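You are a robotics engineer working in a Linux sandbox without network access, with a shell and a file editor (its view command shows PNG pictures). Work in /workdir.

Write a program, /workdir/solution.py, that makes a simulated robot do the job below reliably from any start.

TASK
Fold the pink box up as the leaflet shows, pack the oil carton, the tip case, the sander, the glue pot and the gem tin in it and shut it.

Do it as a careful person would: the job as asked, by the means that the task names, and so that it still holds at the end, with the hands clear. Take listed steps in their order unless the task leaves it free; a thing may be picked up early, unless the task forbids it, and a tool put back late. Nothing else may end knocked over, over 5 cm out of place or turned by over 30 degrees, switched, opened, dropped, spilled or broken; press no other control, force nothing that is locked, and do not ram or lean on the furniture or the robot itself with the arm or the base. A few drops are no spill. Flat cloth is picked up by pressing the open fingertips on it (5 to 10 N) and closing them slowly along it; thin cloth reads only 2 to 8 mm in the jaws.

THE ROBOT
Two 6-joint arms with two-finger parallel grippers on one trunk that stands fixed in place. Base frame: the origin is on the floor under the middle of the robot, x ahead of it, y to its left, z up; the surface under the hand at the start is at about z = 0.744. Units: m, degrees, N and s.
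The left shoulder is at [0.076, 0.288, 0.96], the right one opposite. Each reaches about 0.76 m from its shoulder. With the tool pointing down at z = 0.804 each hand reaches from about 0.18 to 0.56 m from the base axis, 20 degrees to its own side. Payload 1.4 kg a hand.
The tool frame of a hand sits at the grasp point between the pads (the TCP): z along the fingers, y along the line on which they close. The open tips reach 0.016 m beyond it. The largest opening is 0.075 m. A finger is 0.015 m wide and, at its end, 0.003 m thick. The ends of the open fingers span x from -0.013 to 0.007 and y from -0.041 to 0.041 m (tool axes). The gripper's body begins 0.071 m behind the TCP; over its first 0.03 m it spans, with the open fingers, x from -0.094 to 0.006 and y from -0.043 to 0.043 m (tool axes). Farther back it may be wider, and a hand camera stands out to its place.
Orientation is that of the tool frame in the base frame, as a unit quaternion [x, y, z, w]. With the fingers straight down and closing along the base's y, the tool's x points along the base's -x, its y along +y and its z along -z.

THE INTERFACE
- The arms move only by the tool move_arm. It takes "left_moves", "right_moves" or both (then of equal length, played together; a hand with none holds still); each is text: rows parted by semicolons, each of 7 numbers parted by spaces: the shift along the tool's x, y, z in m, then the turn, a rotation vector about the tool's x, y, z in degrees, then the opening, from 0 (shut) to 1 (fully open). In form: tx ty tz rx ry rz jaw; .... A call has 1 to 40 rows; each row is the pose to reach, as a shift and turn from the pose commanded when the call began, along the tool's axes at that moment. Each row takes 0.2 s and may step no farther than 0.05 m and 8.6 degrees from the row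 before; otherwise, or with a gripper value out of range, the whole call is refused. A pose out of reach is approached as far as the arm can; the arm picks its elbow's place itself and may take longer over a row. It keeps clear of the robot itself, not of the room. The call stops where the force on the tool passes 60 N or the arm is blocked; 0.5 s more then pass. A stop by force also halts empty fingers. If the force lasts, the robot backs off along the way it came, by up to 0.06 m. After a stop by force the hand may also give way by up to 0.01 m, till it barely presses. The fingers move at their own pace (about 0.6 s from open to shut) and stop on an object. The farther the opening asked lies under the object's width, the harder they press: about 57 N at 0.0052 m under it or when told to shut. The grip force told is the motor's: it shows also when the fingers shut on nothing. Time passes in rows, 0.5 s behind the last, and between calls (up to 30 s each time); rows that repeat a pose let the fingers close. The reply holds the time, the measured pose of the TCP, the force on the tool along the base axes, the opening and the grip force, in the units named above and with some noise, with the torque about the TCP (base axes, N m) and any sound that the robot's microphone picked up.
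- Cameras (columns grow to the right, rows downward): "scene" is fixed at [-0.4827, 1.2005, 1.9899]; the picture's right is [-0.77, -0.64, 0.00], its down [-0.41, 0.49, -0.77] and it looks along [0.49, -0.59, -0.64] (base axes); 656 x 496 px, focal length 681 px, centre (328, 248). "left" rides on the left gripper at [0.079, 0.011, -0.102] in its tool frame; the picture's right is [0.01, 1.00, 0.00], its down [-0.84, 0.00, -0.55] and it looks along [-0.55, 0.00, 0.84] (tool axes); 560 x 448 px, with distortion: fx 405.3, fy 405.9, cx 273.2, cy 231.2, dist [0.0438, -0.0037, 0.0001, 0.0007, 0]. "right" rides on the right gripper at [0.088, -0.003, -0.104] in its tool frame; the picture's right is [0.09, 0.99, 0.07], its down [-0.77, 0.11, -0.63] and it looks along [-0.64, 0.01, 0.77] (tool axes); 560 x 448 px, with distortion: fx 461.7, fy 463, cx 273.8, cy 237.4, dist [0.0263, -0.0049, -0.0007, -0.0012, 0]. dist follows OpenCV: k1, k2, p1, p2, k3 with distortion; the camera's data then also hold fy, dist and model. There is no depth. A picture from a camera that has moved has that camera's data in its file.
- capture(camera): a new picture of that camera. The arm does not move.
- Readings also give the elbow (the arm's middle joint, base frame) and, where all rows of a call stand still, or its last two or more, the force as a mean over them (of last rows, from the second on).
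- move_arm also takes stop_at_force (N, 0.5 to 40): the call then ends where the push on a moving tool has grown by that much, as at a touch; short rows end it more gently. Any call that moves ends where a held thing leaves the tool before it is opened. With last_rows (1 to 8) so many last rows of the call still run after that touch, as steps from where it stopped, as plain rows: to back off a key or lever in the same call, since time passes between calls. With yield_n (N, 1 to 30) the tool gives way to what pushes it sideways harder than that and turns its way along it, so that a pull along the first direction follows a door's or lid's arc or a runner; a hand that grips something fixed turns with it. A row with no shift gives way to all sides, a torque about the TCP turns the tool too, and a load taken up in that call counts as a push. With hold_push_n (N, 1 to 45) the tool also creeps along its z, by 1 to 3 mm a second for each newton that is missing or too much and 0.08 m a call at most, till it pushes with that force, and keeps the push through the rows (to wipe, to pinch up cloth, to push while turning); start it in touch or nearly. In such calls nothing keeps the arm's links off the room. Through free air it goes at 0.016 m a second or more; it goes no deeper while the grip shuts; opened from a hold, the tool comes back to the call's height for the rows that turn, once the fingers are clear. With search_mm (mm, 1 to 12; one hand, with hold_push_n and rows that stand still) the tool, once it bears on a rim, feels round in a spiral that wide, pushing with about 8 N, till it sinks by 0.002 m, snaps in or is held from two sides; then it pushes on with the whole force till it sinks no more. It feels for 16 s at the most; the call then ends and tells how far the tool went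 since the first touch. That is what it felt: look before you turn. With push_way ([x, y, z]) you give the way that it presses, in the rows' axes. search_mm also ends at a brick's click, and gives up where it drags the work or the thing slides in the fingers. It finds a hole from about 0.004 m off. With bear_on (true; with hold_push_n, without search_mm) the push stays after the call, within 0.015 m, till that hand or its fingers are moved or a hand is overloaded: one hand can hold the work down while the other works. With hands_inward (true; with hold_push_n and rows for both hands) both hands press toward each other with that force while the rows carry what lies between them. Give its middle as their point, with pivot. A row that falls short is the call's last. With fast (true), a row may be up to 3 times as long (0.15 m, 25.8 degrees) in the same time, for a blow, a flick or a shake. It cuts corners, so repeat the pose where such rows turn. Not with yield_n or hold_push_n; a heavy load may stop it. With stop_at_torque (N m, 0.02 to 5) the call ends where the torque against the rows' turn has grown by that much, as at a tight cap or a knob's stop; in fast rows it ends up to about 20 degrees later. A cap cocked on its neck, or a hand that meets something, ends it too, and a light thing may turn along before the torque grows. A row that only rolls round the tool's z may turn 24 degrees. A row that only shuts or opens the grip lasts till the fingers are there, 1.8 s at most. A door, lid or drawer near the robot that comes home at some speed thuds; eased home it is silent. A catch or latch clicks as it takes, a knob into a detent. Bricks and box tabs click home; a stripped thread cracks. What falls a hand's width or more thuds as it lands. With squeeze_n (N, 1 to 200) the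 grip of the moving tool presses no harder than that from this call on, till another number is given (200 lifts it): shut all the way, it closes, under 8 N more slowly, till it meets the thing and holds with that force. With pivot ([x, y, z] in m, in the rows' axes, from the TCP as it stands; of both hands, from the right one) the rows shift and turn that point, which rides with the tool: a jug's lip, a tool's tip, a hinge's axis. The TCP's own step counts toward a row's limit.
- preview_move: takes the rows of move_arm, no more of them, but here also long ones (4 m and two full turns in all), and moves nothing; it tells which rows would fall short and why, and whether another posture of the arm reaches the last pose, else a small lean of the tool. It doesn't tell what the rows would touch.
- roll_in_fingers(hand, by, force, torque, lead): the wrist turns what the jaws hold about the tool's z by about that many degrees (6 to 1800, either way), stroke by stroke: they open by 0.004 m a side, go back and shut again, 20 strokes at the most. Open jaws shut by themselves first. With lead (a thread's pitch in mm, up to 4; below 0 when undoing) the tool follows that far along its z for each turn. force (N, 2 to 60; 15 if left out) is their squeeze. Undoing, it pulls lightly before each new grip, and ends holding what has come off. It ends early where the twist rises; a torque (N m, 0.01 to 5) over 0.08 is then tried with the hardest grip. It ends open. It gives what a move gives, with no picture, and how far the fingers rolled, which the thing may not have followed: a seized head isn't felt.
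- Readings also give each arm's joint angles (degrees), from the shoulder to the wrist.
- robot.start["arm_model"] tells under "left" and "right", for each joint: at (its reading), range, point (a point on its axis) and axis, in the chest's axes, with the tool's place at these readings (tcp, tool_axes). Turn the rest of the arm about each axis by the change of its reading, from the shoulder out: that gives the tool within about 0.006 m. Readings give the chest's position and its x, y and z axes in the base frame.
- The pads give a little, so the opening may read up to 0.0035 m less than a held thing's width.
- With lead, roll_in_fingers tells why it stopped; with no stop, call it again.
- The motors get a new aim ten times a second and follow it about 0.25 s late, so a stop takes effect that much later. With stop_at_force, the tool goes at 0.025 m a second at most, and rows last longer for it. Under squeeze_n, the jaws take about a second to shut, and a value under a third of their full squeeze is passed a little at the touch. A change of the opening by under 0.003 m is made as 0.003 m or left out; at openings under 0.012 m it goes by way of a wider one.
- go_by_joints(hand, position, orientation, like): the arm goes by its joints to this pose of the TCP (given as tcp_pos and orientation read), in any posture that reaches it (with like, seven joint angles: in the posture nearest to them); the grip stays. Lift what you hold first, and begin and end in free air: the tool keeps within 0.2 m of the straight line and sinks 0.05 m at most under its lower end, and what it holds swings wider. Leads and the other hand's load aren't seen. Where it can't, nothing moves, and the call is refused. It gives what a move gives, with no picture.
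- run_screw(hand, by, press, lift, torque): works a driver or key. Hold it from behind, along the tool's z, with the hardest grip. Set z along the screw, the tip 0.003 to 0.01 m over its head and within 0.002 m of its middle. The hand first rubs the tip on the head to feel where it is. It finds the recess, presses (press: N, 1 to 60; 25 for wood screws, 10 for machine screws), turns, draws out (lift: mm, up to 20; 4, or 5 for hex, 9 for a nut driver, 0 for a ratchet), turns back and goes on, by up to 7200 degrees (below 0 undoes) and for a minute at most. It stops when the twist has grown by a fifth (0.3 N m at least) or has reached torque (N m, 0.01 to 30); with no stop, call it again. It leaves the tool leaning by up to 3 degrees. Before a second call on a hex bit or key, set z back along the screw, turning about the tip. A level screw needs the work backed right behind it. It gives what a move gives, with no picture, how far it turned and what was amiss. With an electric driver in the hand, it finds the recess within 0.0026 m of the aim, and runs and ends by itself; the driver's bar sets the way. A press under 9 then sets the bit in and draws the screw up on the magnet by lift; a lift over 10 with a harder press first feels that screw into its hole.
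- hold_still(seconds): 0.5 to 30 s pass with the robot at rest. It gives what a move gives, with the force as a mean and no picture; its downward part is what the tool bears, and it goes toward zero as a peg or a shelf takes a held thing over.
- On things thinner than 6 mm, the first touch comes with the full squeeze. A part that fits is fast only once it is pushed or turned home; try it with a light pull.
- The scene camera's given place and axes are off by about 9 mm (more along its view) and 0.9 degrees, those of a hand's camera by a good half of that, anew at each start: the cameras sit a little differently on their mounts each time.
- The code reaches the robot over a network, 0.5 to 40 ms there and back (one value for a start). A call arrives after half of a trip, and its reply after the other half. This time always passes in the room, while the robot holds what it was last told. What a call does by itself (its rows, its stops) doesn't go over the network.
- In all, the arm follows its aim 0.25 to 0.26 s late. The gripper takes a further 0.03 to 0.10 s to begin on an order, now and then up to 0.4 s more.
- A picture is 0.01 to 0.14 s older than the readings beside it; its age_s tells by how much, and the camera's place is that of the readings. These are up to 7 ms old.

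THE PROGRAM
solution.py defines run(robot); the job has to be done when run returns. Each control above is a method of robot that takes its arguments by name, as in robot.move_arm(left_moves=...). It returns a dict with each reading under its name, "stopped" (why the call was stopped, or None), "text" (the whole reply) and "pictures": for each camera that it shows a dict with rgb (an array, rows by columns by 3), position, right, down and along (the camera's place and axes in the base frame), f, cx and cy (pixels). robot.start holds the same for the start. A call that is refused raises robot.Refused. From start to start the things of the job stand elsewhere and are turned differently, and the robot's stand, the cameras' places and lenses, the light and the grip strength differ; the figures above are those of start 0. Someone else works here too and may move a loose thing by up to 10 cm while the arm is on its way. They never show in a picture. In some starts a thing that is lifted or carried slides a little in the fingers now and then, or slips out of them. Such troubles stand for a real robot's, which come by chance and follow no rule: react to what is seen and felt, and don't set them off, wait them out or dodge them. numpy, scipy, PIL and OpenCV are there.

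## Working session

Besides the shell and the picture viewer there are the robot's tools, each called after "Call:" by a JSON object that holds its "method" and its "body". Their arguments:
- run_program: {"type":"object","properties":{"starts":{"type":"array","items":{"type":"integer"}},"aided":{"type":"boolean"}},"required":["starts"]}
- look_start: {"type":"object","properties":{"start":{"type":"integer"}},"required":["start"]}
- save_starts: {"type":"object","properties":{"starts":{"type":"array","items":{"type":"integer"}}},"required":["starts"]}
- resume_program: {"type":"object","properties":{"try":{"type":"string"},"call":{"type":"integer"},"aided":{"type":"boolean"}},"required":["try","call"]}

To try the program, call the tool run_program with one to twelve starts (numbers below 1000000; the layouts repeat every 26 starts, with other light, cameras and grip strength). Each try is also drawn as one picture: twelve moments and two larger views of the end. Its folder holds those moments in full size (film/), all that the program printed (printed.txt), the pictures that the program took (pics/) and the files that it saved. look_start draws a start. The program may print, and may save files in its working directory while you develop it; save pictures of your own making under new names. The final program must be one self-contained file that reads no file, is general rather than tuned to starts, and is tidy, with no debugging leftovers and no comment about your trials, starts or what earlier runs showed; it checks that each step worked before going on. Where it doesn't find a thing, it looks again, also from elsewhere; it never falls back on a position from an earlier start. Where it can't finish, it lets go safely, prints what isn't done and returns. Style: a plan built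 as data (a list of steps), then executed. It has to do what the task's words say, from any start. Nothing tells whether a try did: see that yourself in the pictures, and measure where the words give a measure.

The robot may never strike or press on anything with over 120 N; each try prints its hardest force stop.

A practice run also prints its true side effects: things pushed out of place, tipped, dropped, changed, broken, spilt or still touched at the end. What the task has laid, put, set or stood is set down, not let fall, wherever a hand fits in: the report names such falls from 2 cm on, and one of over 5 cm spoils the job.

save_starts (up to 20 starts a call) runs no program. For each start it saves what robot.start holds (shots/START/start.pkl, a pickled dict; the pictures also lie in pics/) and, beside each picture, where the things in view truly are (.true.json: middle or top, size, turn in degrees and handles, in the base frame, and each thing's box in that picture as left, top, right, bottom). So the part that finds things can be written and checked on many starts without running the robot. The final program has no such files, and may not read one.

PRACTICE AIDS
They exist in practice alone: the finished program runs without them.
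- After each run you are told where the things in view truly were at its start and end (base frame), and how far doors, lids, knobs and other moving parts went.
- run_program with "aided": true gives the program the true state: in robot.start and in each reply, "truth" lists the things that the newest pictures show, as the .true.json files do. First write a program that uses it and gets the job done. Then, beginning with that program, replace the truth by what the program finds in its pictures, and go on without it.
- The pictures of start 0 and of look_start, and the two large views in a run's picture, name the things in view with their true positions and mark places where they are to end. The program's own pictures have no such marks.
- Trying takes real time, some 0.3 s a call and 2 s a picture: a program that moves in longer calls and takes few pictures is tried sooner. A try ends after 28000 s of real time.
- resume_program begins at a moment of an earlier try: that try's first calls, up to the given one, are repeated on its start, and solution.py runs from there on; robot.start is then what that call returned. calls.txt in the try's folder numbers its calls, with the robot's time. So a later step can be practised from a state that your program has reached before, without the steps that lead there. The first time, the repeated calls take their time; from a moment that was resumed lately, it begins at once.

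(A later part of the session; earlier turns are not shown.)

```bash
cd /workdir && cat src/i_strokes* src/j_job*
```

```text
LEANS = np.array([(azimuth, tilt) for tilt in (0, 10, 20, 30, 38, 45, 52, 58, 65, 72)
                  for azimuth in np.linspace(-180, 180, min(1 + tilt // 2, 18), endpoint=False)])
FRONT = ("front wall", "wall top", "inner wall")
FRONT_EARS = ("left front ear", "right front ear")
LOCKED = FRONT + FRONT_EARS + ("left side", "right side")


def leaning(lean, yaw):
    """Tool axes for an index into LEANS and a turn about the upright."""
    azimuth, tilt = LEANS[lean].T
    return attitude(azimuth, tilt, yaw - azimuth)


def backed(aim, distance=0.055):
    return aim.shifted(-distance * aim.axes[..., 2])


@dataclass
class Grip:
    """Places (flat coordinates, mm) at which to take a panel by its faces, and the fingers' headings in it."""

    panel: str
    spots: list
    way: float
    spread: float = 40
    touches: tuple = ()

    def candidates(self):
        spot, turn, flip = grid(range(len(self.spots)), np.arange(-self.spread, self.spread + 1, 10), (1, -1))
        z, y = rot(Z, self.way + turn) @ X, np.outer(flip, Z)
        return np.array(self.spots)[spot] / 1000, np.stack([np.cross(y, z), y, z], -1), (turn / 80) ** 2 + 0.03 * spot


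def side_grip(side, places=(0, 15, -15)):
    return Grip(side + " side", [(u, SIGN[side] * 119, 0) for u in places], -90 * SIGN[side],
                touches=(side + " front ear", side + " back ear"))


def front_grip(hand):
    return Grip("front wall", [(-103, SIGN[hand] * v, 3) for v in (52, 30, 0)], 0, 60, FRONT + FRONT_EARS)


def tab_grip(name):
    """The grip along the crease of an ear or a wing."""
    sign = SIGN[name.split()[0]]
    if "wing" in name:
        return Grip(name, [(238, sign * 118, 0)], 180, touches=("lid",))
    return Grip(name, [(114 * PANELS[name].way[0], sign * 124, 0)], -90 * sign)


def gripping(hand, boxes, grip, jaws):
    """The fingers ride with a panel; they come and leave along themselves."""
    flat, local, cost = grip.candidates()
    aims = [Aim(box.place(grip.panel, flat), box.frame(grip.panel)[0] @ local, jaw) for box, jaw in zip(boxes, jaws)]
    for end in (0, -1):
        aims[end] = backed(aims[end]) if aims[end].jaw else aims[end]
    return Stroke(hand, aims, cost, (grip.panel, *grip.touches))


def clamping(hand, boxes, grip, weight):
    """Hold the box by a wall and bear down on it."""
    stroke = gripping(hand, boxes, grip, [0.45] * 2 + [0] * (len(boxes) - 2))
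    stroke.aims[3:] = [replace(aim, force=-weight * Z) for aim in stroke.aims[3:]]
    return stroke


def pinning(hand, box, count, weight, spots):
    """Hold the box down with shut fingertips on its floor."""
    spot, lean, yaw = grid(range(len(spots)), range(len(LEANS)), range(-180, 180, 30))
    aim = Aim(box.place("floor", np.array(spots) / 1000)[spot] + CARD / 2 * Z, leaning(lean, yaw), 0, -weight * Z)
    aims = [aim.shifted(0.07 * Z), aim.shifted(0.012 * Z), replace(aim, force=-3 * Z)] + [aim] * (count - 3)
    lying = [name for name in PANELS if box.frame(name)[0][2, 2] > 0.96]
    return Stroke(hand, aims, 0.3 * (LEANS[lean, 1] / 100) ** 2, tuple(lying))


def sliding(hand, boxes):
    """Open fingertips press on the flat blank and take it along."""
    azimuth, tilt, roll = grid(range(-180, 180, 10), (0, 10, 20, 30, 45), (0, 180))
    aims = [Aim(box.place("floor", [0.04, 0, CARD / 2]), attitude(azimuth + box.turn, tilt, roll), 1, -12 * Z) for box in boxes]
    for k, height in ((0, 0.07), (1, 0.012), (-2, 0.012), (-1, 0.07)):
        aims[k] = aims[k].shifted(height * Z)
    return Stroke(hand, aims, (tilt / 100) ** 2, tuple(PANELS))


def sweeping(hand, boxes, panel, spots, forces, gaps, turns=(0,), touches=()):
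    """Shut fingers push on a panel's outer face, or stay a gap off it."""
    spot, lean, yaw, turn = grid(range(len(spots)), range(len(LEANS)), range(-180, 180, 20), turns)
    flat, outline, (x, z, radius) = np.array(spots)[spot] / 1000, PANELS[panel].outline, Arm.FINGER.T
    balls = np.vstack([np.c_[x, side * (radius - 0.001), z] for side in (1, -1)]) - TIP
    aims, worst = [], 0
    for share, box, force, gap in zip(np.linspace(0, 1, len(boxes)), boxes, forces, gaps):
        frame, axes = box.frame(panel)[0], leaning(lean, yaw + share * turn)
        local = balls @ np.swapaxes(axes, 1, 2) @ frame + flat[:, None]
        over = ((local > outline.min(0) - 0.002) & (local < outline.max(0) + 0.002))[..., :2].all(-1)
        off = np.where(over, local[..., 2] + np.tile(radius, 2), 0).max(1) + CARD / 2
        aims.append(Aim(box.place(panel, flat - np.outer(off + gap, Z)), axes, 0, force * frame[:, 2]))
        worst = np.maximum(worst, off)
    return Stroke(hand, aims, (worst / 0.04) ** 2 + abs(turn) / 600 + 0.03 * spot, (panel, *touches))


def crimping(hand, boxes, name, rows, radius):
    """Open fingers astride a tab's parent push the tab over, then pinch both together.

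    Each row: the room left to the tab and to the parent (none for the pinch), and the push."""
    panel, (flat, local, cost) = PANELS[name], tab_grip(name).candidates()
    flat = flat - np.outer((flat - panel.crease) @ panel.way, panel.way)
    z = np.arange(16, -44, -2)
    edges = (np.r_[np.c_[0 * z + 6, 0 * z, z], np.c_[0.82 * z - 21, 0 * z, z]] / 1000 - TIP) @ np.swapaxes(local, 1, 2)
    along, extent = (edges + flat[:, None]) @ panel.hinge, panel.outline @ panel.hinge
    lead, aims = np.where((along > extent.min()) & (along < extent.max()), edges @ panel.way, 1).min(1), []
    for box, (room, slack, push) in zip(boxes, rows):
        frame, (inward, up) = box.frame(panel.parent)[0], riding([box.angles[name]], [radius], room + CARD / 2)[0]
        gap = up + CARD / 2 + slack if slack else 0
        at = flat - np.outer(inward + lead, panel.way) + (up - gap / 2 if gap else CARD) * Z
        aims.append(Aim(box.place(panel.parent, at), frame @ local, gap / OPENING, -push * frame @ panel.way))
    aims[0], aims[-1] = backed(aims[0]), backed(aims[-1])
    return Stroke(hand, aims, cost, (name, panel.parent))


def riding(angles, lengths, off=1.5):
    """Side view of a chain of folded panels: the place behind its end, and the way that folds it further."""
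    totals = np.radians(np.cumsum(angles))
    normal = np.array([np.sin(totals[-1]), np.cos(totals[-1])])
    return np.array([-np.cos(totals), np.sin(totals)]) @ lengths - off * normal, normal


@dataclass
class Row:
    """A fingertip's place (mm) and push (N), inward and up from one of the floor's creases."""

    place: tuple
    tilt: float
    gap: float = 0
    push: tuple = (0, 0)
    finger: int = -1  # -1 for the outer one, 1 for the inner


def across(hand, box, name, rows, touches, leans, yaws=(0,), places=(0,)):
    """The hand works square to one of the floor's creases, with the jaws opening across it."""
    along, lean, yaw, flip = grid(places, leans, yaws, (90, -90))
    frame, aims = rot(Z, box.turn + heading(-PANELS[name].way)), []
    for row in rows:
        axes = frame @ rot(Z, yaw) @ rot(Y, -row.tilt) @ rot(X, lean) @ rot(Z, flip) @ DOWN
        at = box.place("floor", PANELS[name].crease) + np.outer(along, frame[:, 1]) + frame[:, ::2] @ row.place / 1000
        inner = axes[..., 1] * np.sign(axes[..., 1] @ frame[:, 0])[:, None]
        aims.append(Aim(at - inner * row.finger * row.gap / 2000, axes, row.gap / 1000 / OPENING, frame[:, ::2] @ row.push))
    return Stroke(hand, aims, (lean / max(leans) / 2) ** 2 + (yaw / 40) ** 2 + (along / 0.08) ** 2, (name, "floor", *touches))


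def viewing(hand, mount, target, azimuth, count=1, dip=60):
    """The hand's camera looks down at a target, toward an azimuth if it can."""
    lean, yaw, distance = grid(range(len(LEANS)), range(-180, 180, 20), (0.3, 0.35, 0.4))
    axes = leaning(lean, yaw)
    sight = axes @ mount[1] @ unit(Z - 0.15 * Y)
    cost = ((sight - attitude(azimuth, 90 - dip)[:, 2]) ** 2).sum(1) + abs(distance - 0.35)
    return Stroke(hand, [Aim(target - sight * distance[:, None], axes, 1, point=mount[0])] * count, cost, margin=0.04)


class Job:
    """What is known of the work, and the doings that all steps share."""

    def __init__(self, robot):
        self.rig = Rig(robot)
        self.eyes, self.planner = Eyes(self.rig), Planner(self.rig)
        self.box = Box(np.array([0.4, 0.15, TABLE]), 0)  # where to look first
        self.front = None  # the table reaches at least this near to the robot
        self.achieved = set()

    @property
    def loose(self):
        """The creases that are bent, and not locked by the front wall's tabs."""
        locked = LOCKED if "front wall" in self.achieved else ()
        return [name for name, angle in self.box.angles.items() if abs(angle) > 3 and name not in locked]

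    def choose(self, boxes, strokes):
        """Cost, route and ways of the best pair of candidates that the robot's own check allows."""
        for cost, ways in islice(self.planner.ranking(boxes, strokes), 7):
            route, price = self.planner.route({h: way[0] for h, way in ways.items()}, boxes[0])
            if price < 2 and self.rig.allows(route, ways):
                return cost, route, ways
        return np.inf, None, None

    def engage(self, choice):
        """Bring the hands to the beginnings of the chosen ways."""
        _, route, ways = choice
        if not ways:
            raise Failed("the hands find no room")
        self.rig.travel(route, {h: way[0] for h, way in ways.items()})
        return next(iter(ways)), *ways.values()

    def cheapest(self, drafts):
        return min((self.choose(*draft) for draft in drafts), key=lambda choice: choice[0])

    def viewer(self, hand, target, count=1, swing=0, dip=60):
        return viewing(hand, self.eyes.mount[hand], target, swing - 50 * SIGN[hand], count, dip)

    def pictures(self, targets, swing=0, dip=60):
        self.engage(self.choose([self.box], [self.viewer(h, target, 1, swing, dip) for h, target in zip(HANDS, targets)]))
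        return [self.eyes.take(camera) for camera in Eyes.CAMERAS]

    def adopt(self, box, share):
        if share > Eyes.ENOUGH:
            self.box, self.planner.table = box, box.origin[2] - CARD / 2
        return share > Eyes.ENOUGH

    def look(self, *creases):
        """Find the box's place and the angles of these creases, from elsewhere if need be."""
        views = []
        for swing in (0, 30, -30):
            views += self.pictures([self.box.rim.mean(0)] * 2, swing)
            box = self.eyes.search(views, self.box, creases)
            if self.adopt(*self.eyes.fit(views, box, sorted({*creases, *self.loose}))):
                return
        raise Failed("the box is not to be made out")

    def glance(self, *creases):
        """Follow a small shift of the box and the folding of these creases, with the hands where they are."""
        views, box = [self.eyes.take(camera) for camera in Eyes.CAMERAS], self.box
        for name in creases:
            box = self.eyes.scan(views, box, name)
        if not self.adopt(*self.eyes.fit(views, box, sorted({*creases, *self.loose}), (20, 12, 8, 5, 3))):
            raise Failed("the box is not where it was")
        if np.abs(self.box.rim - box.rim).max() > 0.04:
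            raise Failed("the box has moved")

    def stand(self, draft, station):
        """Choose how to do a move. If it can't be done well here, first shift the box toward the station."""
        choice = self.cheapest(draft(self.box, h) for h in HANDS)
        least, goal = choice[0] - 0.5, None
        for count, box in enumerate(self.planner.stations(self.box, station, self.front) if least > 0.5 else ()):
            cost = self.cheapest(draft(box, h) for h in HANDS)[0]
            if cost < least:
                least, goal = cost, box
            if least < 0.6 + 0.1 * count:
                break
        if goal:
            self.shift(goal)
            return self.cheapest(draft(self.box, h) for h in HANDS)
        return choice

    def shift(self, goal):
        """Move the box: by a side if one stands, else with fingertips on its floor."""
        path = self.planner.path(self.box, goal, self.front)[0]
        boxes = [path[0]] * 2 + path + [path[-1]] * 2
        strokes = [gripping(h, boxes, side_grip(side), [0.45] * 2 + [0] * len(path) + [0.45] * 2)
                   for h in HANDS for side in HANDS if self.box.angles[side + " side"] > 60]
        hand, way, _ = self.engage(self.cheapest(
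            (boxes, [stroke, self.viewer(OTHER[stroke.hand], self.box.origin, len(boxes))])
            for stroke in strokes or [sliding(h, boxes) for h in HANDS]))
        self.rig.move({hand: way[1:3]}, rows=4)
        self.rig.move({hand: [aim.shifted(0.004 * Z) if strokes else aim for aim in way[2:-2]]}, 0.06)
        self.rig.move({hand: way[-3:]}, rows=3)
        self.box = goal
        self.look()

    @contextmanager
    def holding(self, draft, station):
        """One hand holds the box while the other does a move. Gives that hand, its way and the holder's.

        The draft makes the box's states and both hands' strokes from a box and the working hand."""
        hand, way, hold = self.engage(self.stand(draft, station))
        planned = self.box
        self.rig.move({OTHER[hand]: hold[1:4]}, 0.06, 4)
        self.glance()
        way, hold = ([aim.carried(planned, self.box) for aim in aims] for aims in (way, hold))
        yield hand, way, hold
        self.rig.move({OTHER[hand]: hold[2::-1]}, rows=3)

    def let_go(self):
        """Open what grips and draw both hands back along their fingers."""
        rig = self.rig
        rig.relax()
        rig.squeeze, top = 200, self.box.rim[:, 2].max() + 0.03
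        opened = {h: replace(aim, jaw=min(1, aim.jaw + 0.25)) for h, aim in rig.aim.items()}
        with suppress(Failed):
            rig.move(opened, rows=3)
            rig.move({h: backed(aim, 0.06 * (aim.at[2] < top)) for h, aim in opened.items()})
        rig.relax()

    def expect(self, hand, least, most, complaint):
        if not least < self.rig.gap(hand) < most:
            raise Failed(complaint)

    def recover(self, subject):
        self.let_go()
        with suppress(Failed):
            if self.front is not None:
                self.look(*{subject} & set(PANELS))
```

```bash
cd /workdir && cat src/k_fold* src/z_run*
```

```text
MIDDLE = [(u, v, 0) for u in (-40, 0, 40) for v in (-60, -30, 0, 30, 60)]  # places to pin the floor


def survey(job, _):
    """Find the blank and what stands around it, and learn the cameras' errors from its outline."""
    eyes, planner = job.eyes, job.planner
    views = [eyes.take("scene")]
    planner.obstacles |= find_leaflet(views, TABLE) or {}
    for swing, x in ((-20, 0.42), (-60, 0.5)):
        views += job.pictures([(x, 0.15, TABLE), (x, -0.2, TABLE)], swing, 65)
    blank = find_blank(views, TABLE)
    if not blank:
        raise Failed("no blank in sight")
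    job.box = blank
    for shots in (((0, 60), (35, 75), (-35, 75)), ((45, 50), (-45, 50))):
        close = [view for shot in shots for view in job.pictures([job.box.origin] * 2, *shot)]
        if not job.adopt(*eyes.fit(close, job.box, reaches=(40, 30, 20, 12, 8, 5, 3, 3))):
            raise Failed("the blank's outline is unclear")
        eyes.learn_levels(close, job.box)
        views += close
    for hand in HANDS:
        eyes.see_fingertips(hand, [view for view in views if view.camera == hand])
    job.look()
    for view in views:
        eyes.seat(view, eyes.known[eyes.errors(view.camera)])
        eyes.tint(view)
    board, leaflet = find_board(views, planner.table), find_leaflet(views[::3][:3], planner.table)
    if not board or not leaflet:
        raise Failed("board or leaflet not in sight")
    planner.obstacles = {"board": board, **leaflet, **find_towel(views, job.box)}
    job.front = job.box.rim[:, 0].min()
    return True


def catch_side(job, name):
    """Catch a flat side's edge with a fingertip and prise it up. Each stroke lets the next get deeper under it."""
    def rows(tilt, push, rises):
        return [Row((-57, 50), tilt, 45), Row((-57, 13), tilt, 45), Row((-57, 0), tilt, 45, (0, -3.5)),
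                Row((-50, 0), tilt, 45, (1, -0.7)), Row((-46, 0), tilt, 45, (2.5, -0.7)),
                Row((-46, 0), tilt, 45, (5, -2)), Row((-46, 0), tilt, 45, (push, -4)),
                *(Row((-46, rise), tilt, 45, (push, 0)) for rise in rises),
                Row((-39, 20), tilt, 45), Row((-68, 30), 25, 45)]

    def draft(box, hand):
        stroke = across(hand, box, name, rows(8, 16, (10, 16, 22)) + rows(22, 14, (14, 21, 28)), (), (-20, -10, 0, 10, 20))
        hold = pinning(OTHER[hand], box, len(stroke.aims), 20, np.outer((-60, -40, -20, 10), PANELS[name].way))
        hold.aims = [replace(pin, force=pin.force - 0.5 * (1 - Z) * aim.force) for pin, aim in zip(hold.aims, stroke.aims)]
        return [box] * len(stroke.aims), [stroke, hold]

    with job.holding(draft, (0.37, 0.07, 0)) as (hand, way, hold):
        for _ in range(5):
            part = slice(0, 12) if job.box.angles[name] < 2 else slice(12, 24)
            job.rig.move({hand: way[part][:3]}, 0.06)
            level = (job.rig.where(hand) - way[part][2].at) * Z
            aims = [replace(aim, at=aim.at + level) for aim in way[part]]
            job.rig.move({hand: aims[3:], OTHER[hand]: hold[part][3:]}, rows=3)
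            job.glance(name)
            if job.box.angles[name] > 20:
                break


def sweep_side(job, name):
    """Push a raised side well past upright and keep it there, so that it springs back to upright."""
    def arc(angle, push=0, radius=36.5):
        place, normal = riding([angle], [radius], 4)
        return Row(place, 30, 0, push * normal)

    def draft(box, hand):
        rows = [Row((-66, 60), 30), Row((-62, 6), 30), arc(15), *(arc(angle, 5) for angle in (45, 70, 90, 110, 130)),
                arc(148, 18), *(arc(angle, 0, 38.5) for angle in (135, 110, 90, 70)), Row((-25, 90), 30)]
        boxes = [box.folded({name: angle}) for angle in [box.angles[name]] * 4 + [70, 90, 110, 130, 148, 135, 110, 90, 85, 85]]
        return boxes, [across(hand, box, name, rows, (), range(-30, 31, 10)),
                       pinning(OTHER[hand], box, len(rows), 20, np.outer((10, -20, -50), PANELS[name].way))]

    with job.holding(draft, (0.37, 0.07, 0)) as (hand, way, _):
        job.rig.move({hand: way[:9]}, 0.06)
        job.rig.wait(8)
        job.rig.move({hand: way[9:]})
    job.box = job.box.folded({name: 85})


def fold_side(job, name):
    ears = [ear for ear in PANELS if PANELS[ear].parent == name]
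    if job.box.angles[name] < 20:
        catch_side(job, name)
        job.look(name)
    if job.box.angles[name] >= 20:
        sweep_side(job, name)
        job.box = job.box.folded(dict.fromkeys(ears, -10))
        job.look(name)
    return job.box.angles[name] > 76


def roll_tab(job, name, peak, station):
    """Take an ear or a wing by its faces and turn it about its crease."""
    rest = 0.58 * peak + 2

    def draft(box, hand):
        angles = [box.angles[name]] * 2 + [*np.linspace(box.angles[name], peak, 5), (peak + rest) / 2] + [rest] * 3
        boxes = [box.folded({name: angle}) for angle in angles]
        return boxes, [gripping(hand, boxes, tab_grip(name), [0.45] * 2 + [0] * 7 + [0.4] * 2),
                       pinning(OTHER[hand], box, len(boxes), 15, MIDDLE)]

    with job.holding(draft, station) as (hand, way, _):
        job.rig.move({hand: way[:3]}, rows=4)
        job.expect(hand, 0.001, 0.0035, "the fingers missed the " + name)
        job.rig.move({hand: way[3:7]}, 0.06, 4)
        job.rig.wait(4)
        job.rig.move({hand: way[7:]}, rows=3)
    job.box = job.box.folded({name: rest})


def crimp_tab(job, name, radius, push, seconds, station):
    """Pinch a half-folded tab flat on its parent, so that it springs back to square."""
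    upright = {PANELS[name].parent: 95} if "ear" in name else {}

    def draft(box, hand):
        now = min(box.angles[name], 80)
        boxes = [box.folded({name: now})] * 2 + [box.folded({name: angle, **upright})
                                                 for angle in ((now + 95) / 2, 95, 125, 150, 140, 110, 80, 80)]
        rows = [(0.012, 0.014, 0), (0.012, 0.014, 0), (0, 0.012, 0.7 * push), (0, 0.006, push), (0, 0.004, 1.2 * push),
                (0, 0, 0.5 * push), (0, 0.002, 0), (0, 0.003, 0), (0.005, 0.012, 0), (0.005, 0.012, 0)]
        return boxes, [crimping(hand, boxes, name, rows, radius), pinning(OTHER[hand], box, len(rows), 14 + push, MIDDLE)]

    with job.holding(draft, station) as (hand, way, _):
        job.rig.move({hand: way[:5]}, 0.06)
        job.rig.move({hand: way[5]}, rows=4 + 5 * seconds)
        both = 0.0033 < job.rig.gap(hand) < 0.007
        job.rig.move({hand: way[6:]}, rows=2)
    job.box = job.box.folded({name: 90 if both else 60})
    return both


def fold_ear(job, name):
    station = (0.38, 0.07, 0)
    if job.box.angles[name] < 28:
        roll_tab(job, name, 65, station)
        job.look()
    crimped = crimp_tab(job, name, 0.032, 1.5, 1 + ("back" in name), station)
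    job.look(*[name] * (not crimped))
    return crimped


def fold_wing(job, name):
    station = (0.32, 0.05, 0)
    if job.box.angles[name] < 62:
        roll_tab(job, name, 130, station)
        job.look()
    crimped = crimp_tab(job, name, 0.024, 7, 2, station)
    job.look(*[name] * (not crimped))
    return crimped


def front_draft(rows, box, hand):
    """One hand clamps a side while the other works across the front wall."""
    boxes = [box] * 3 + [box.folded(dict.fromkeys(LOCKED, 90))] * (len(rows) - 3)
    return boxes, [across(hand, box, "front wall", rows, FRONT + FRONT_EARS, range(-45, 46, 15), (-15, 0, 15), (-0.02, 0, 0.02)),
                   clamping(OTHER[hand], boxes, side_grip(OTHER[hand], (10, 0)), 15)]


def raise_front(job):
    """Tip the box by its side to get a fingertip under the front's edge, then sweep that up."""
    def edge(angle, push, depth, tilt):
        return Row(riding([angle], [102.5], 0)[0] + [2 + depth * np.tan(np.radians(tilt)), -depth], tilt, 45, (push, 0))

    rows = [Row((-118, 70), 18, 45), Row((-116, 3), 18, 45), Row((-100, 1), 18, 45, (1, 0)), Row((-95, 1), 18, 45, (3, 0)),
            edge(12, 6, 18, 18), edge(20, 7, 18, 18), edge(30, 7, 18, 18), edge(45, 4, 18, 18), edge(60, 3, 18, 15),
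            edge(75, 2, 20, 15), edge(88, 2, 24, 15), edge(60, 0, 24, 15), edge(35, 0, 15, 15), Row((-100, 100), 15, 45)]
    with job.holding(partial(front_draft, rows), (0.47, 0.08, 0)) as (hand, way, hold):
        job.rig.move({OTHER[hand]: hold[3].shifted(0.04 * Z)}, 0.06)
        job.rig.move({hand: way[:4]}, 0.06, 3)
        job.rig.move({OTHER[hand]: hold[3]}, 0.06)
        job.rig.move({hand: way[4:]}, 0.06, 3)
    job.box = job.box.folded({"front wall": 42})


def lock_front(job):
    """Roll the inner wall over the ears, then pinch and rock the double wall till its tabs click."""
    now = [job.box.angles[name] for name in FRONT]

    def inner(angles, tilt, gap, push, inward=0, off=1.5):
        angles = [angles[0], *np.maximum(angles[1:], now[1:])]
        place, normal = riding(angles, [48, 6.7, 31], off)
        return Row(place - [3 * (sum(angles) < 170), 0], tilt, gap, push * normal + [inward, 0], 1)

    def pinch(tilt, gap=0, push=0, place=(3, 27)):
        return Row(place, tilt, gap, (0, -push), 1)

    first = inner(now, 20, 0, 0, off=20)
    rolling = [replace(first, place=first.place + [-15, 50]), first, inner(now, 20, 0, 1), inner((65, 2, 2), 20, 0, 2),
               inner((85, 5, 5), 20, 0, 3), inner((91, 14, 12), 20, 0, 5), inner((91, 30, 14), 20, 20, 5),
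               inner((91, 50, 12), 20, 40, 4), inner((91, 70, 12), 15, 55, 5, 2), inner((91, 90, 12), 10, 55, 6, 2),
               inner((91, 100, 22), 5, 55, 8, 3)]
    rows = rolling + [pinch(0, place=(10, 27)), pinch(0, place=(5, 27)),
                      pinch(14), pinch(0, push=3), pinch(-18, push=3), pinch(0, 22), pinch(14, 22),
                      pinch(0, 75), pinch(0, 75, place=(3, 90))]
    rig, clicks = job.rig, job.rig.clicks
    with job.holding(partial(front_draft, rows), (0.47, 0.08, 0)) as (hand, way, _):
        extra = 0
        for aim in way[:len(rolling)]:
            extra *= 0.7
            for _ in range(8):
                rig.move({hand: replace(aim, force=aim.force - extra * Z)}, 0.06, 3)
                lag = (rig.where(hand) - aim.at)[2]
                if aim.force[2] > -3.9 or lag < 0.004:
                    break
                extra = min(extra + 400 * lag, 18)
        rig.move({hand: way[-9:-7]}, 0.06, 8)
        for _ in range(5):
            home = rig.clicks > clicks
            rig.move({hand: way[-7:-2]}, 0.06, 7)
            if home:
                break
        rig.move({hand: way[-2:]}, rows=3)
    return rig.clicks > clicks


def fold_front(job, name):
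    if job.box.angles[name] < 25:
        raise_front(job)
        job.look(name)
    if job.box.angles[name] >= 25 and lock_front(job):
        job.achieved.add(name)
        job.box = job.box.folded(dict.fromkeys(LOCKED, 90))
    job.look(*FRONT * (name not in job.achieved))
    return name in job.achieved


def raise_back(job):
    """Lift the tray to get fingertips under a wing, and carry the back wall and the lid up on them."""
    def draft(box, hand):
        lifted = replace(box, origin=box.origin + 0.07 * Z)
        states = [(18, 0), (18, 0), (35, 10), (60, 10), (88, 12), (91, 25), (91, 38), (75, 35), (50, 25), (50, 25)]
        boxes = [box] * 4 + [lifted] * 3 + [box.folded({"back wall": wall, "lid": lid}) for wall, lid in states]
        hold = clamping(OTHER[hand], boxes, front_grip(OTHER[hand]), 12)
        hold.aims[4:8] = [aim.shifted(0) for aim in hold.aims[4:8]]
        stroke = sweeping(hand, [lifted] * 4 + boxes[4:], hand + " wing", [(u, SIGN[hand] * 100, 0) for u in (230, 200)],
                          [0] * 7 + [1, 2, 4, 2, 2, 4, 3, 0, 0, 0], [0.035] * 6 + [0.03] + [0] * 10)
        for k in (0, 1, 2, 3, 4, -1):
            stroke.aims[k] = backed(stroke.aims[k], 0.07)
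        return boxes, [stroke, hold]

    with job.holding(draft, (0.35, 0.1, 0)) as (hand, way, hold):
        job.rig.move({hand: way[4:14], OTHER[hand]: hold[4:14]}, rows=4)
        job.rig.wait(4)
        job.rig.move({hand: way[14:]}, rows=4)
    job.box = job.box.folded({"back wall": 46, "lid": 22})


def crease_lid(job):
    """Take a wing by its edge and bend the lid with it, so that the lid stays upright."""
    def draft(box, hand):
        states = [(55, 40), (55, 65), (52, 88), (50, 48), (50, 48), (50, 48)]
        boxes = [box] * 3 + [box.folded({"back wall": wall, "lid": lid}) for wall, lid in states]
        grip = Grip(hand + " wing", [(u, SIGN[hand] * 105, 0) for u in (215, 235, 195)], -90 * SIGN[hand], touches=("lid",))
        return boxes, [gripping(hand, boxes, grip, [0.6] * 2 + [0] * 5 + [0.4] * 2),
                       clamping(OTHER[hand], boxes, front_grip(OTHER[hand]), 8)]

    with job.holding(draft, (0.37, 0.1, 0)) as (hand, way, _):
        job.rig.move({hand: way[:3]}, rows=4)
        job.expect(hand, 0.001, 0.0035, "the fingers missed the wing")
        job.rig.move({hand: way[3:6]}, 0.06, 4)
        job.rig.wait(4)
        job.rig.move({hand: way[6:]}, rows=3)
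    job.box = job.box.folded({"back wall": 49, "lid": 44})


def fold_back(job, name):
    if job.box.angles[name] < 25:
        raise_back(job)
        job.look(name, "lid")
    if job.box.angles[name] >= 25:
        crease_lid(job)
        job.look(name, "lid")
    return job.box.angles[name] + job.box.angles["lid"] > 78


def fold_flap(job, name):
    """Take the flap by its faces and turn it in, leaning the lid back to spare the wrist."""
    def draft(box, hand):
        angles = [box.angles[name]] * 2 + [*np.linspace(box.angles[name], 115, 5), 90, 68, 68, 68]
        boxes = [box.folded({name: angle}).nudged([0, 0, 0, -lean, -lean], ["back wall", "lid"])
                 for angle, lean in zip(angles, (0, 0, 0, 5, 10, 15, 20, 20, 0, 0, 0))]
        grip = Grip(name, [(281, v, 0) for v in (0, 30, -30, 55, -55)], 180, 70, ("lid",))
        return boxes, [gripping(hand, boxes, grip, [0.45] * 2 + [0] * 7 + [0.4] * 2),
                       pinning(OTHER[hand], box, len(boxes), 15, MIDDLE)]

    with job.holding(draft, (0.39, 0.1, 5)) as (hand, way, _):
        job.rig.move({hand: way[:3]}, rows=4)
        job.expect(hand, 0.001, 0.0035, "the fingers missed the flap")
        job.rig.move({hand: way[3:7]}, 0.06, 4)
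        job.rig.wait(6)
        job.rig.move({hand: way[7:]}, rows=3)
    job.box = job.box.folded({name: 65})
    job.look("back wall", "lid", name)
    return job.box.angles[name] > 45


@dataclass
class Step:
    """An attempt on a subject; it is repeated until it reports that it has worked."""

    title: str
    attempt: callable
    subject: str
    tries: int = 4


PLAN = [
    Step("find the", survey, "blank"),
    *(Step("fold up the", fold_side, f"{side} side", 6) for side in HANDS),
    *(Step("fold in the", fold_ear, f"{side} {end} ear") for side in HANDS[::-1] for end in ("front", "back")),
    Step("fold and lock the", fold_front, "front wall"),
    Step("raise the", fold_back, "back wall"),
    *(Step("fold in the", fold_wing, f"{side} wing") for side in HANDS),
    Step("fold in the", fold_flap, "flap"),
]


def carry_out(job, step):
    for _ in range(step.tries):
        try:
            if step.subject in job.achieved or step.attempt(job, step.subject):
                job.achieved.add(step.subject)
                return True
        except (Failed, job.rig.robot.Refused) as trouble:
            print(f"{step.subject}: {trouble}")
            job.recover(step.subject)
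    return False


def run(robot):
    job = Job(robot)
    for number, step in enumerate(PLAN):
        if not carry_out(job, step):
            job.let_go()
            print("Not done:", "; ".join(f"{step.title} {step.subject}" for step in PLAN[number:]))
            return
    print("The box is folded, packed and shut.")
```

```bash
cd /workdir && cat dev/h.py dev/mk.py dev/show.sh dev/ed.py dev/dry.py dev/V.py; grep -n "def shut" -A45 dev/x2.py
```

```text
# ---------------- dev harness ----------------
import builtins, pickle, time, base64, zlib, traceback
np.set_printoptions(precision=4, suppress=True, linewidth=200)
_f=open('log.txt','w')
def print(*a): builtins.print(*a,file=_f,flush=True)
def S(a,k=1,d=0): return ','.join(('%.'+str(d)+'f')%(x*k) for x in np.ravel(a))
SH={'left side':'LS','right side':'RS','left front ear':'LFE','right front ear':'RFE','left back ear':'LBE','right back ear':'RBE','front wall':'FW','wall top':'WT','inner wall':'IW','back wall':'BW','lid':'LID','left wing':'LW','right wing':'RW','flap':'FL'}
def tname(n): return n.replace('pink box ','').replace('lid wing','wing').replace('lid flap','flap')
class D: rej=0; previews=[]; brief=False; state=None; stop=None; verbose=(); snap=(); step=None; job=None; log=[]; states={}; then=None; tries=None
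def plain(o):
    if type(o).__name__ in ('Box','Block','Aim','Good'): return ('@',type(o).__name__,{k:plain(getattr(o,k)) for k in o.__dataclass_fields__})
    if isinstance(o,dict): return {k:plain(v) for k,v in o.items()}
    return o.copy() if isinstance(o,(np.ndarray,set,list)) else o
def fancy(o):
    if isinstance(o,tuple) and len(o)==3 and isinstance(o[0],str) and o[0]=='@': return globals()[o[1]](**fancy(o[2]))
    if isinstance(o,dict): return {k:fancy(v) for k,v in o.items()}
    return o.copy() if isinstance(o,(np.ndarray,set,list)) else o
def getstate(j): return {n:{k:plain(v) for k,v in vars(o).items() if k not in ('rig','eyes','planner','robot','reply','arm','random')} for n,o in dict(j=j,rig=j.rig,eyes=j.eyes,planner=j.planner).items()}
def setstate(j,s):
    for n,o in dict(j=j,rig=j.rig,eyes=j.eyes,planner=j.planner).items(): vars(o).update(fancy(s[n]))
    for h in HANDS: j.rig.arm[h].shift=j.eyes.known[j.eyes.errors(h)][12:15]
class Spy:
    keys=['t','chest position','chest axes']+[h+'_'+k for h in HANDS for k in 'tcp_pos,orientation,contact_force,ft_torque,gripper_width,grip_force,joint angles,elbow'.split(',')]
    def __init__(s,robot): s.r=robot; s.start=dict(robot.start); s.Refused=robot.Refused; s.last=robot.start; s.T={}; s.n=0; s.when={}; s.moved=0; s.see(robot.start)
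    def see(s,r):
        for t in r.get('truth',[]): s.T[tname(t['name'])]=t; s.when[tname(t['name'])]=s.n
    def fresh(s,k): return s.when.get(k,-1)>=s.moved
    def __getattr__(s,n):
        def f(**kw):
            s.n+=1; r=getattr(s.r,n)(**kw)
            if n in ('move_arm','hold_still','go_by_joints'): s.moved=s.n
            s.see(r)
            if n=='capture': D.log.append(dict(n=s.n,h=kw['camera'],pic={k:v for k,v in r['pictures'][kw['camera']].items() if k!='rgb'},truth=r.get('truth'),read={k:v for k,v in s.last.items() if k not in('pictures','truth')},state=getstate(D.job),step=D.step))
            elif n!='preview_move':
                s.last=r
                ex=[l for l in r['text'].split('\n') if l.split(':')[0] not in s.keys and 'joints allow' not in l and 'stops so far' not in l and 'mean force' not in l]
                if ex: print('  !!',s.n,*[e[:110] for e in ex])
            else: D.rej+='fall short' in r['text']; D.previews.append((dict(D.job.rig.sent),kw,r['text']))
            return r
        return f
def wrapm(cls,name):
    def deco(g):
        f=getattr(cls,name); setattr(cls,name,lambda *a,**k: g(f,*a,**k)); return g
    return deco
SEEN={}
def tangles(sp,est=None):
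    out=[]
    for k,a in SH.items():
        t=sp.T[k]['now'] if sp.fresh(k) else None; e=est[k] if est else None
        old=SEEN.get((k,est is None),(0,0))
        if (t is not None and abs(t-old[0])>2.5) or (est and abs(e-old[1])>2.5):
            SEEN[k,est is None]=(old[0] if t is None else t,e); out.append(a+'='+('%.0f/'%e if est else '')+('?' if t is None else '%.0f'%t))
    return ' '.join(out)
@wrapm(Job,'adopt')
def _(f,j,box,share):
    sp=j.rig.robot; t=sp.T.get('pink box'); d=''
    if t and sp.fresh('pink box'): d='d %s,%.1f'%(S(box.origin-t['centre'],1000),wrap(box.turn-t['yaw']-90))+(' tilt%d'%t['tilt'] if t['tilt']>1 else '')
    print('  %s v%d %.2f (%s,%.0f)'%(traceback.extract_stack()[-3].name,len(D.log),share,S(box.origin[:2],1000),box.turn),d,tangles(sp,box.angles)); return f(j,box,share)
@wrapm(Job,'choose')
def _(f,p,boxes,strokes):
    r=f(p,boxes,strokes); D.costs.append(r[0]); return r
D.costs=[]
@wrapm(Job,'stand')
def _(f,j,draft,*a):
    D.costs=[]; D.rej=0; t=time.process_time(); D.move=getattr(draft,'__qualname__','front').split('.')[0]; print(' >',D.move,'#%d'%j.rig.robot.n); r=f(j,draft,*a); print('  .stand',list(r[2] or '-')[0],S(D.costs[:24],1,1).replace('inf','-'),'rej%d'%D.rej,'%.0fs'%(time.process_time()-t)); return r
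D.move=None
@wrapm(Job,'shift')
def _(f,j,goal): print('  shift to',S(goal.origin[:2],1000),'%.0f'%goal.turn); m=D.move; D.move='shift'; f(j,goal); D.move=m
@wrapm(Rig,'move')
def _(f,rig,aims,*a,**k):
    if D.move not in D.verbose: return f(rig,aims,*a,**k)
    W={h:w if isinstance(w,list) else [w] for h,w in aims.items()}; box=D.job.box; B=rot(Z,box.turn); sp=rig.robot
    for i in range(max(map(len,W.values()))):
        f(rig,{h:w[min(i,len(w)-1)] for h,w in W.items()},*a,**k)
        for c in D.snap: sp.capture(camera=list(W)[0] if c=='hand' else c)
        if D.brief: print('    ',S((rig.where(list(W)[0])-rig.aim[list(W)[0]].about(TIP).at)@B,1000),tangles(sp),'\\'); continue
        print('    %d'%sp.n,*['%s %s e%s g%.1f'%(h[0],S((rig.aim[h].about(TIP).at-box.origin)@B,1000),S((rig.where(h,rig.aim[h].point)-rig.aim[h].at)@B,1000),rig.gap(h)*1000) for h in W],tangles(sp))
@wrapm(Rig,'travel')
def _(f,rig,route,aims):
    f(rig,route,aims)
    for h in aims:
        e=rig.where(h)-rig.aim[h].about(TIP).at
        if np.linalg.norm(e)>0.012: print('  off',h,S(e,1000))
def mark(j): D.states[j.rig.robot.n]=getstate(j)
@wrapm(Job,'look')
def _(f,j,*a,**k): f(j,*a,**k); mark(j)
def run(robot):
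    sp=Spy(robot)
    if D.state:
        n,st,start=pickle.loads(zlib.decompress(base64.b85decode(D.state))); sp.n=n; now=sp.start; sp.start=start
    j=D.job=Job(sp)
    if D.state: j.rig.reply=now; setstate(j,st)
    try:
        for step in PLAN:
            if step.subject==D.stop: break
            if step.subject in j.achieved: continue
            D.step=step.subject; mark(j); print('==',step.subject,'#%d t%.0f cpu%.0f'%(sp.n,sp.last['t'],time.process_time()))
            if not carry_out(j,replace(step,tries=D.tries or step.tries)): print('GAVE UP',step.subject); j.let_go(); D.then=None; break
        mark(j); print('== end #%d t%.0f cpu%.0f'%(sp.n,sp.last['t'],time.process_time()))
        if D.then: D.then(j); mark(j); print('== then #%d'%sp.n)
    except Exception: print(traceback.format_exc()[-700:])
    start={k:({c:{a:b for a,b in p.items() if a!='rgb'} for c,p in v.items()} if k=='pictures' else v) for k,v in sp.start.items() if k!='truth'}
    pickle.dump(dict(previews=D.previews,log=D.log,states=D.states,start=start),open('log.pkl','wb'))
"""python3 dev/mk.py [RUN:CALL] ['python settings' | file.py]..."""
import sys,glob,pickle,zlib,base64,re,os
os.chdir('/workdir'); s=''.join(open(f).read() for f in sorted(glob.glob('src/*.py')))
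if sys.argv[1:]!=['final']:
    s+=open('dev/h.py').read()
    for a in sys.argv[1:]:
        if re.fullmatch(r'\w+:\d+',a):
            r,n=a.split(':'); L=pickle.load(open('runs/%s/log.pkl'%r,'rb'))
            if int(n) not in L['states']: sys.exit(str(list(L['states'])))
            s+='D.state=%r\n'%base64.b85encode(zlib.compress(pickle.dumps((int(n),L['states'][int(n)],L['start']))))
        else: s+=(open(a).read() if a.endswith('.py') else a)+'\n'
open('solution.py','w').write(s); compile(s,'solution.py','exec')
cd /workdir; date; N=${1:-$(ls runs | tail -1 | cut -d_ -f1)}; for R in runs/${N}*; do echo "##### $R"; python3 -c "
import re,sys; sys.stdout.write(re.sub(r' *\\\\\n    +',' | ',open('$R/log.txt').read()))" | uniq | grep -v "${2:-zzzz}" | cut -c1-${3:-400}; done
def sub(f,a,b):
    import glob; f=glob.glob('/workdir/src/'+f+'_*.py')[0] if len(f)==1 else f
    s=open(f).read(); assert s.count(a)==1,(f,a,s.count(a)); open(f,'w').write(s.replace(a,b))
def redef(f,name,new):
    import glob,re; f=glob.glob('/workdir/src/'+f+'_*.py')[0] if len(f)==1 else f
    s=open(f).read(); m=re.search(r'^( *)(def|class) '+name+r'\b',s,re.M); ind=len(m[1])
    e=re.compile(r'\n+(?= {0,%d}\S)'%ind).search(s,m.end()); j=e.start() if e else len(s.rstrip('\n'))
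    open(f,'w').write(s[:m.start()]+new.strip('\n')+s[j:] if new else s[:m.start()].rstrip('\n')+s[j:])
"""kinematic dry run: python3 dev/dry.py START.. ; perfect robot and eyes"""
import os,sys; os.environ['OMP_NUM_THREADS']=os.environ['OPENBLAS_NUM_THREADS']='1'
exec(open('/workdir/dev/S.py').read()); import time
class Fake:
    class Refused(Exception): pass
    def __init__(s,n): s.start=start(n); s.r={k:v for k,v in s.start.items()}; s.r.update(stopped=None,text='click')
    def move_arm(s,**kw):
        s.r=dict(s.r)
        for h in HANDS:
            rows=kw[h+'_moves'].split(';'); v=np.array(rows[-1].split(),float); R=Rotation.from_quat(s.r[h+'_orientation'])
            s.r[h+'_tcp_pos']=s.r[h+'_tcp_pos']+R.apply(v[:3]); s.r[h+'_orientation']=(R*Rotation.from_rotvec(np.radians(v[3:6]))).as_quat(); s.r[h+'_gripper_width']=max(v[6]*.075,.0034)
        s.r['t']+=.2*len(rows)+.5; return s.r
    def hold_still(s,seconds): s.r['t']+=seconds; return s.r
    def preview_move(s,**kw): return {'text':''}
    def capture(s,camera): return s.start
def S(a,k=1,d=0): return ','.join(('%.'+str(d)+'f')%(x*k) for x in np.ravel(a))
def world(n):
    j=Job(Fake(n)); T=truth(n); b=T['pink box']; j.adopt(Box(np.array(b['centre']),wrap(b['yaw']+90)),1); z=j.planner.table; j.front=j.box.rim[:,0].min()
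    V=[j.eyes.take(c) for c in ('scene','right')]; t=T.get('kit goods board')
    if t: sz=np.array(t['size'])/2*[1,1,0]; board=Block(rot(Z,t['yaw']),np.r_[t.get('centre',t.get('top'))[:2],z],-sz,sz+(BOARD+GOOD)*Z)
    else: board=find_board(V,z)
    if n==3: board=Block(rot(Z,52),np.array([.41,-.135,z]),-np.array([.15,.06,0]),np.array([.15,.06,.024]))
    j.planner.obstacles={'board':board,**find_leaflet(V[:1],z)}; j.achieved.add('blank'); j.T=T; return j
def look(j,*names):
    for k in names:
        if 'side' in k and j.box.angles[k]<20: j.box=j.box.folded({k:40})
Job.look=look; Job.glance=lambda j:None
OUT=[]; _e=Job.engage; _s=Job.shift; _r=Planner.ranking; _st=Job.stand
def ranking(p,*a):
    p.n=getattr(p,'n',0)+1; p.c=9
    for r in _r(p,*a): p.c=r[0]; yield r
def engage(j,c): OUT.append('%s%.1f'%(list(c[2] or '-')[0][0],c[0])); return _e(j,c)
def shift(j,g): OUT.append('[%s,%.0f'%(S(g.origin[:2],100),g.turn)); _s(j,g); OUT[-1]+=']'
Planner.ranking,Job.engage,Job.shift=ranking,engage,shift
def why(j,boxes,strokes):
    c,ways=next(j.planner.ranking(boxes,strokes)); B={}; P=j.planner; print('cost %.2f'%c)
    for s in strokes:
        h=s.hand; arm=j.rig.arm[h]; out=[]; B[h]=[]
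        for a,box in zip(ways[h],boxes):
            q,room=arm.inverse(*a.pose); bl=arm.balls(q,a.jaw); B[h].append(bl); cl=P.clearance(bl,box,s.touches); J=np.minimum(q-arm.limits[:,0],arm.limits[:,1]-q)
            out.append((room,J.argmin()+1 if abs(J.min()-room)<1e-6 else 0,cl.min()*1000,cl.argmin(),1000*min((k.distance(bl)-Arm.RADII).min() for k in P.BODY)))
        o=np.array(out); i,k,m=o[:,0].argmin(),o[:,2].argmin(),o[:,4].argmin()
        print('   ',h,'z',S(ways[h][1].axes[:,2],1,1),'x',S(ways[h][1].axes[:,0],1,1),'room %.0f J%d @%d'%(o[i,0],o[i,1],i),'clear %.0f ball%d @%d'%(o[k,2],o[k,3],k),'body %.0f @%d'%(o[m,4],m))
    if len(B)>1: g=P.gap(*map(np.array,B.values())); print('    gap %.0f @%d'%(g.min()*1000,g.argmin()))
    return ways
def dry(n):
    j=world(n); t=time.time(); OUT.clear()
    for step in PLAN[1:]:
        OUT.append('|'+''.join(w[0] for w in step.subject.upper().split()))
        try: step.attempt(j,step.subject)
        except Failed as e: OUT.append('FAIL'); j.box=j.box.folded({'back wall':49,'lid':44} if step.subject=='back wall' else dict.fromkeys(FRONT if step.subject=='front wall' else [step.subject],88))
        j.achieved.add(step.subject)
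    print(n,*OUT,'n%d cpu%.0f t%.0f'%(j.planner.n,time.time()-t,j.rig.reply['t']),flush=True)
if __name__=='__main__' and sys.argv[0].endswith('dry.py'):
    import multiprocessing as mp; mp.Pool(2).map(dry,list(map(int,sys.argv[1:])),1)
exec(open('/workdir/dev/S.py').read()); import time,os
_h=open('/workdir/dev/h.py').read(); exec(_h[_h.index('def S('):_h.index('class Spy')])
class Replay:
    def __init__(s,run):
        run=glob.glob('/workdir/runs/'+run)[0]; P=pickle.load(open(run+'/log.pkl','rb')); s.L,s.start,s.states=P['log'],P['start'],P['states']; s.job=Job(s); s.eyes=s.job.eyes
        s.files={c:sorted((f for f in glob.glob(run+'/pics/*_%s.png'%c) if '/000_' not in f),key=lambda f:int(os.path.basename(f).split('_')[0])) for c in Eyes.CAMERAS}
        for c in Eyes.CAMERAS:
            E=[e for e in s.L if e['h']==c]
            for e,f in zip(E[::-1],s.files[c][::-1]) if len(s.files[c])>=len(E) else zip(E,s.files[c]): e['file']=f
    def capture(s,camera): return {'pictures':{camera:{**s.e['pic'],'rgb':np.array(Image.open(s.e['file']).convert('RGB'))}}}
    def view(s,i,state=None): s.e=s.L[i]; setstate(s.job,state or s.e['state']); s.job.rig.reply=s.e['read']; return s.eyes.take(s.e['h'])
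    def after(s,i): return s.L[i]['state'] if i<len(s.L) else s.states[max(s.states)]
    def true(s,i):
        T={}
        for e in s.L[:i]: T.update({tname(t['name']):t for t in e['truth'] or []})
        return T
def overlay(v,box):
    im=v.rgb.copy(); im[v.free==0]=im[v.free==0]//2+np.array([0,40,0],np.uint8)
    for n,flat,nr in v.edges(box):
        at=v.pixels(box.place(n,flat)); m=v.nearest_edge(at,nr,3)
        for a,e in zip(at,m): cv2.circle(im,tuple(np.round(a).astype(int)),1,(0,0,255) if abs(e)<1.6 else (255,255,0),-1)
    return im
def mont(ims,cols,sc=1,out='/workdir/tmp/a.png',size=(560,448)):
    ims=[cv2.resize(i,(int(size[0]*sc),int(size[1]*sc)),interpolation=cv2.INTER_AREA) for i in ims]; ims+=[0*ims[0]]*(-len(ims)%cols)
    if os.path.exists(out): os.remove(out)
    Image.fromarray(np.vstack([np.hstack(ims[i:i+cols]) for i in range(0,len(ims),cols)])).save(out)
if sys.argv[0].endswith('V.py'):   # V.py RUN cols scale idx... (raw pictures; 'oN' = overlay of the three views before N)
    R=Replay(sys.argv[1]); ims=[]
    for a in sys.argv[4:]:
        if a[0]=='o':
            n=int(a[1:]); V=[R.view(i,R.after(n)) for i in range(n-3,n)]; ims+=[overlay(v,R.job.box) for v in V[:2]]
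        else:
            for i in eval('range(%s)'%a.replace(':',',')) if ':' in a else [int(a)]:
                v=R.view(i); im=v.rgb.copy()
                if v.camera=='scene': x,y=v.pixels(R.job.box.origin+0.05*Z).astype(int); im=cv2.resize(im[y-80:y+80,x-100:x+100],(560,448),interpolation=cv2.INTER_CUBIC)
                cv2.putText(im,'%d #%d'%(i,R.L[i]['n']),(5,25),0,.8,(255,0,0),2); ims.append(im)
    mont(ims,int(sys.argv[2]),float(sys.argv[3]))
282:def shut(b,h='left',box=None,check=True,u=160):
283-    o=OTHER[h]; box=box or tbox(b); bw,l,fl=(box.angles[k] for k in('back wall','lid','flap'))
284-    rows=[(bw,l,fl,0)]*3+[((bw+90)/2,l,fl,4),(90,l,fl,8),(92,55,fl,10),(92,68,fl,12),(92,68,fl,12),(92,68,fl,12),(92,68,85,12),(92,68,104,12),(92,82,104,14),(92,82,90,14),(92,90,90,16),(92,90,90,16),(92,92,90,16),(92,90,90,0),(92,90,90,0)]
285-    boxes=[box.folded({'back wall':x[0],'lid':x[1],'flap':x[2]}) for x in rows]
286-    s=sweeper(h,boxes,'lid',[(u,SIGN[h]*v,0) for v in (20,45)],[x[3] for x in rows],[.02,.02]+[0]*14+[.02,.02],(0,-30,30),('back wall','left wing','right wing','left side','right side','left back ear','right back ear'))
287-    for i in (0,-1): s.aims[i]=back(s.aims[i],0.05)
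288-    l_,yaw=grid(range(len(LEANS)),range(-180,180,20)); az,tilt=LEANS[l_].T; ax=leaning(az,tilt,yaw); B=rot(Z,box.turn); W=lambda *p: box.place('floor',np.array(p)/1000)
289-    Fp=lambda i,f,e=0: (boxes[i].place('flap',[.284,0,-.004-e]),boxes[i].frame('flap')[0][:,2]*f)
290-    pts=[(W(-110,0,70),0*Z),(W(-92,0,25),0*Z)]+[(W(-82,0,25),B[:,0]*f) for f in (0,2,3,2,0)]+[Fp(7,0,.025),Fp(8,0),Fp(9,7),Fp(10,12),Fp(11,12),Fp(12,0,.02),(W(-90,0,85),0*Z),(W(-52,0,70),0*Z),(W(-52,0,48),-20*Z),(W(-52,0,70),0*Z),(W(-110,0,110),0*Z)]
291-    g=Stroke(o,[Aim(p+0*ax[:,0],ax,0,f) for p,f in pts],((ax[:,:,2]-B@[.75,0,-.66])**2).sum(1)+(1-abs(ax[:,:,0]@B[:,1]))*.5,('flap','lid','front wall','wall top','inner wall','left front ear','right front ear'))
292-    A,G=plan(b,boxes,s,g,check=check)
293-    if not check: return
294-    for i in range(1,len(A)):
295-        b.go(**{h:A[i],o:G[i]},speed=0.06,rows=4)
296-        if i>2: b.snap('scene',o); b.rep('%d'%i,[h])
297-    b.wait(5); b.snap('scene'); b.rep('rest',[])
```

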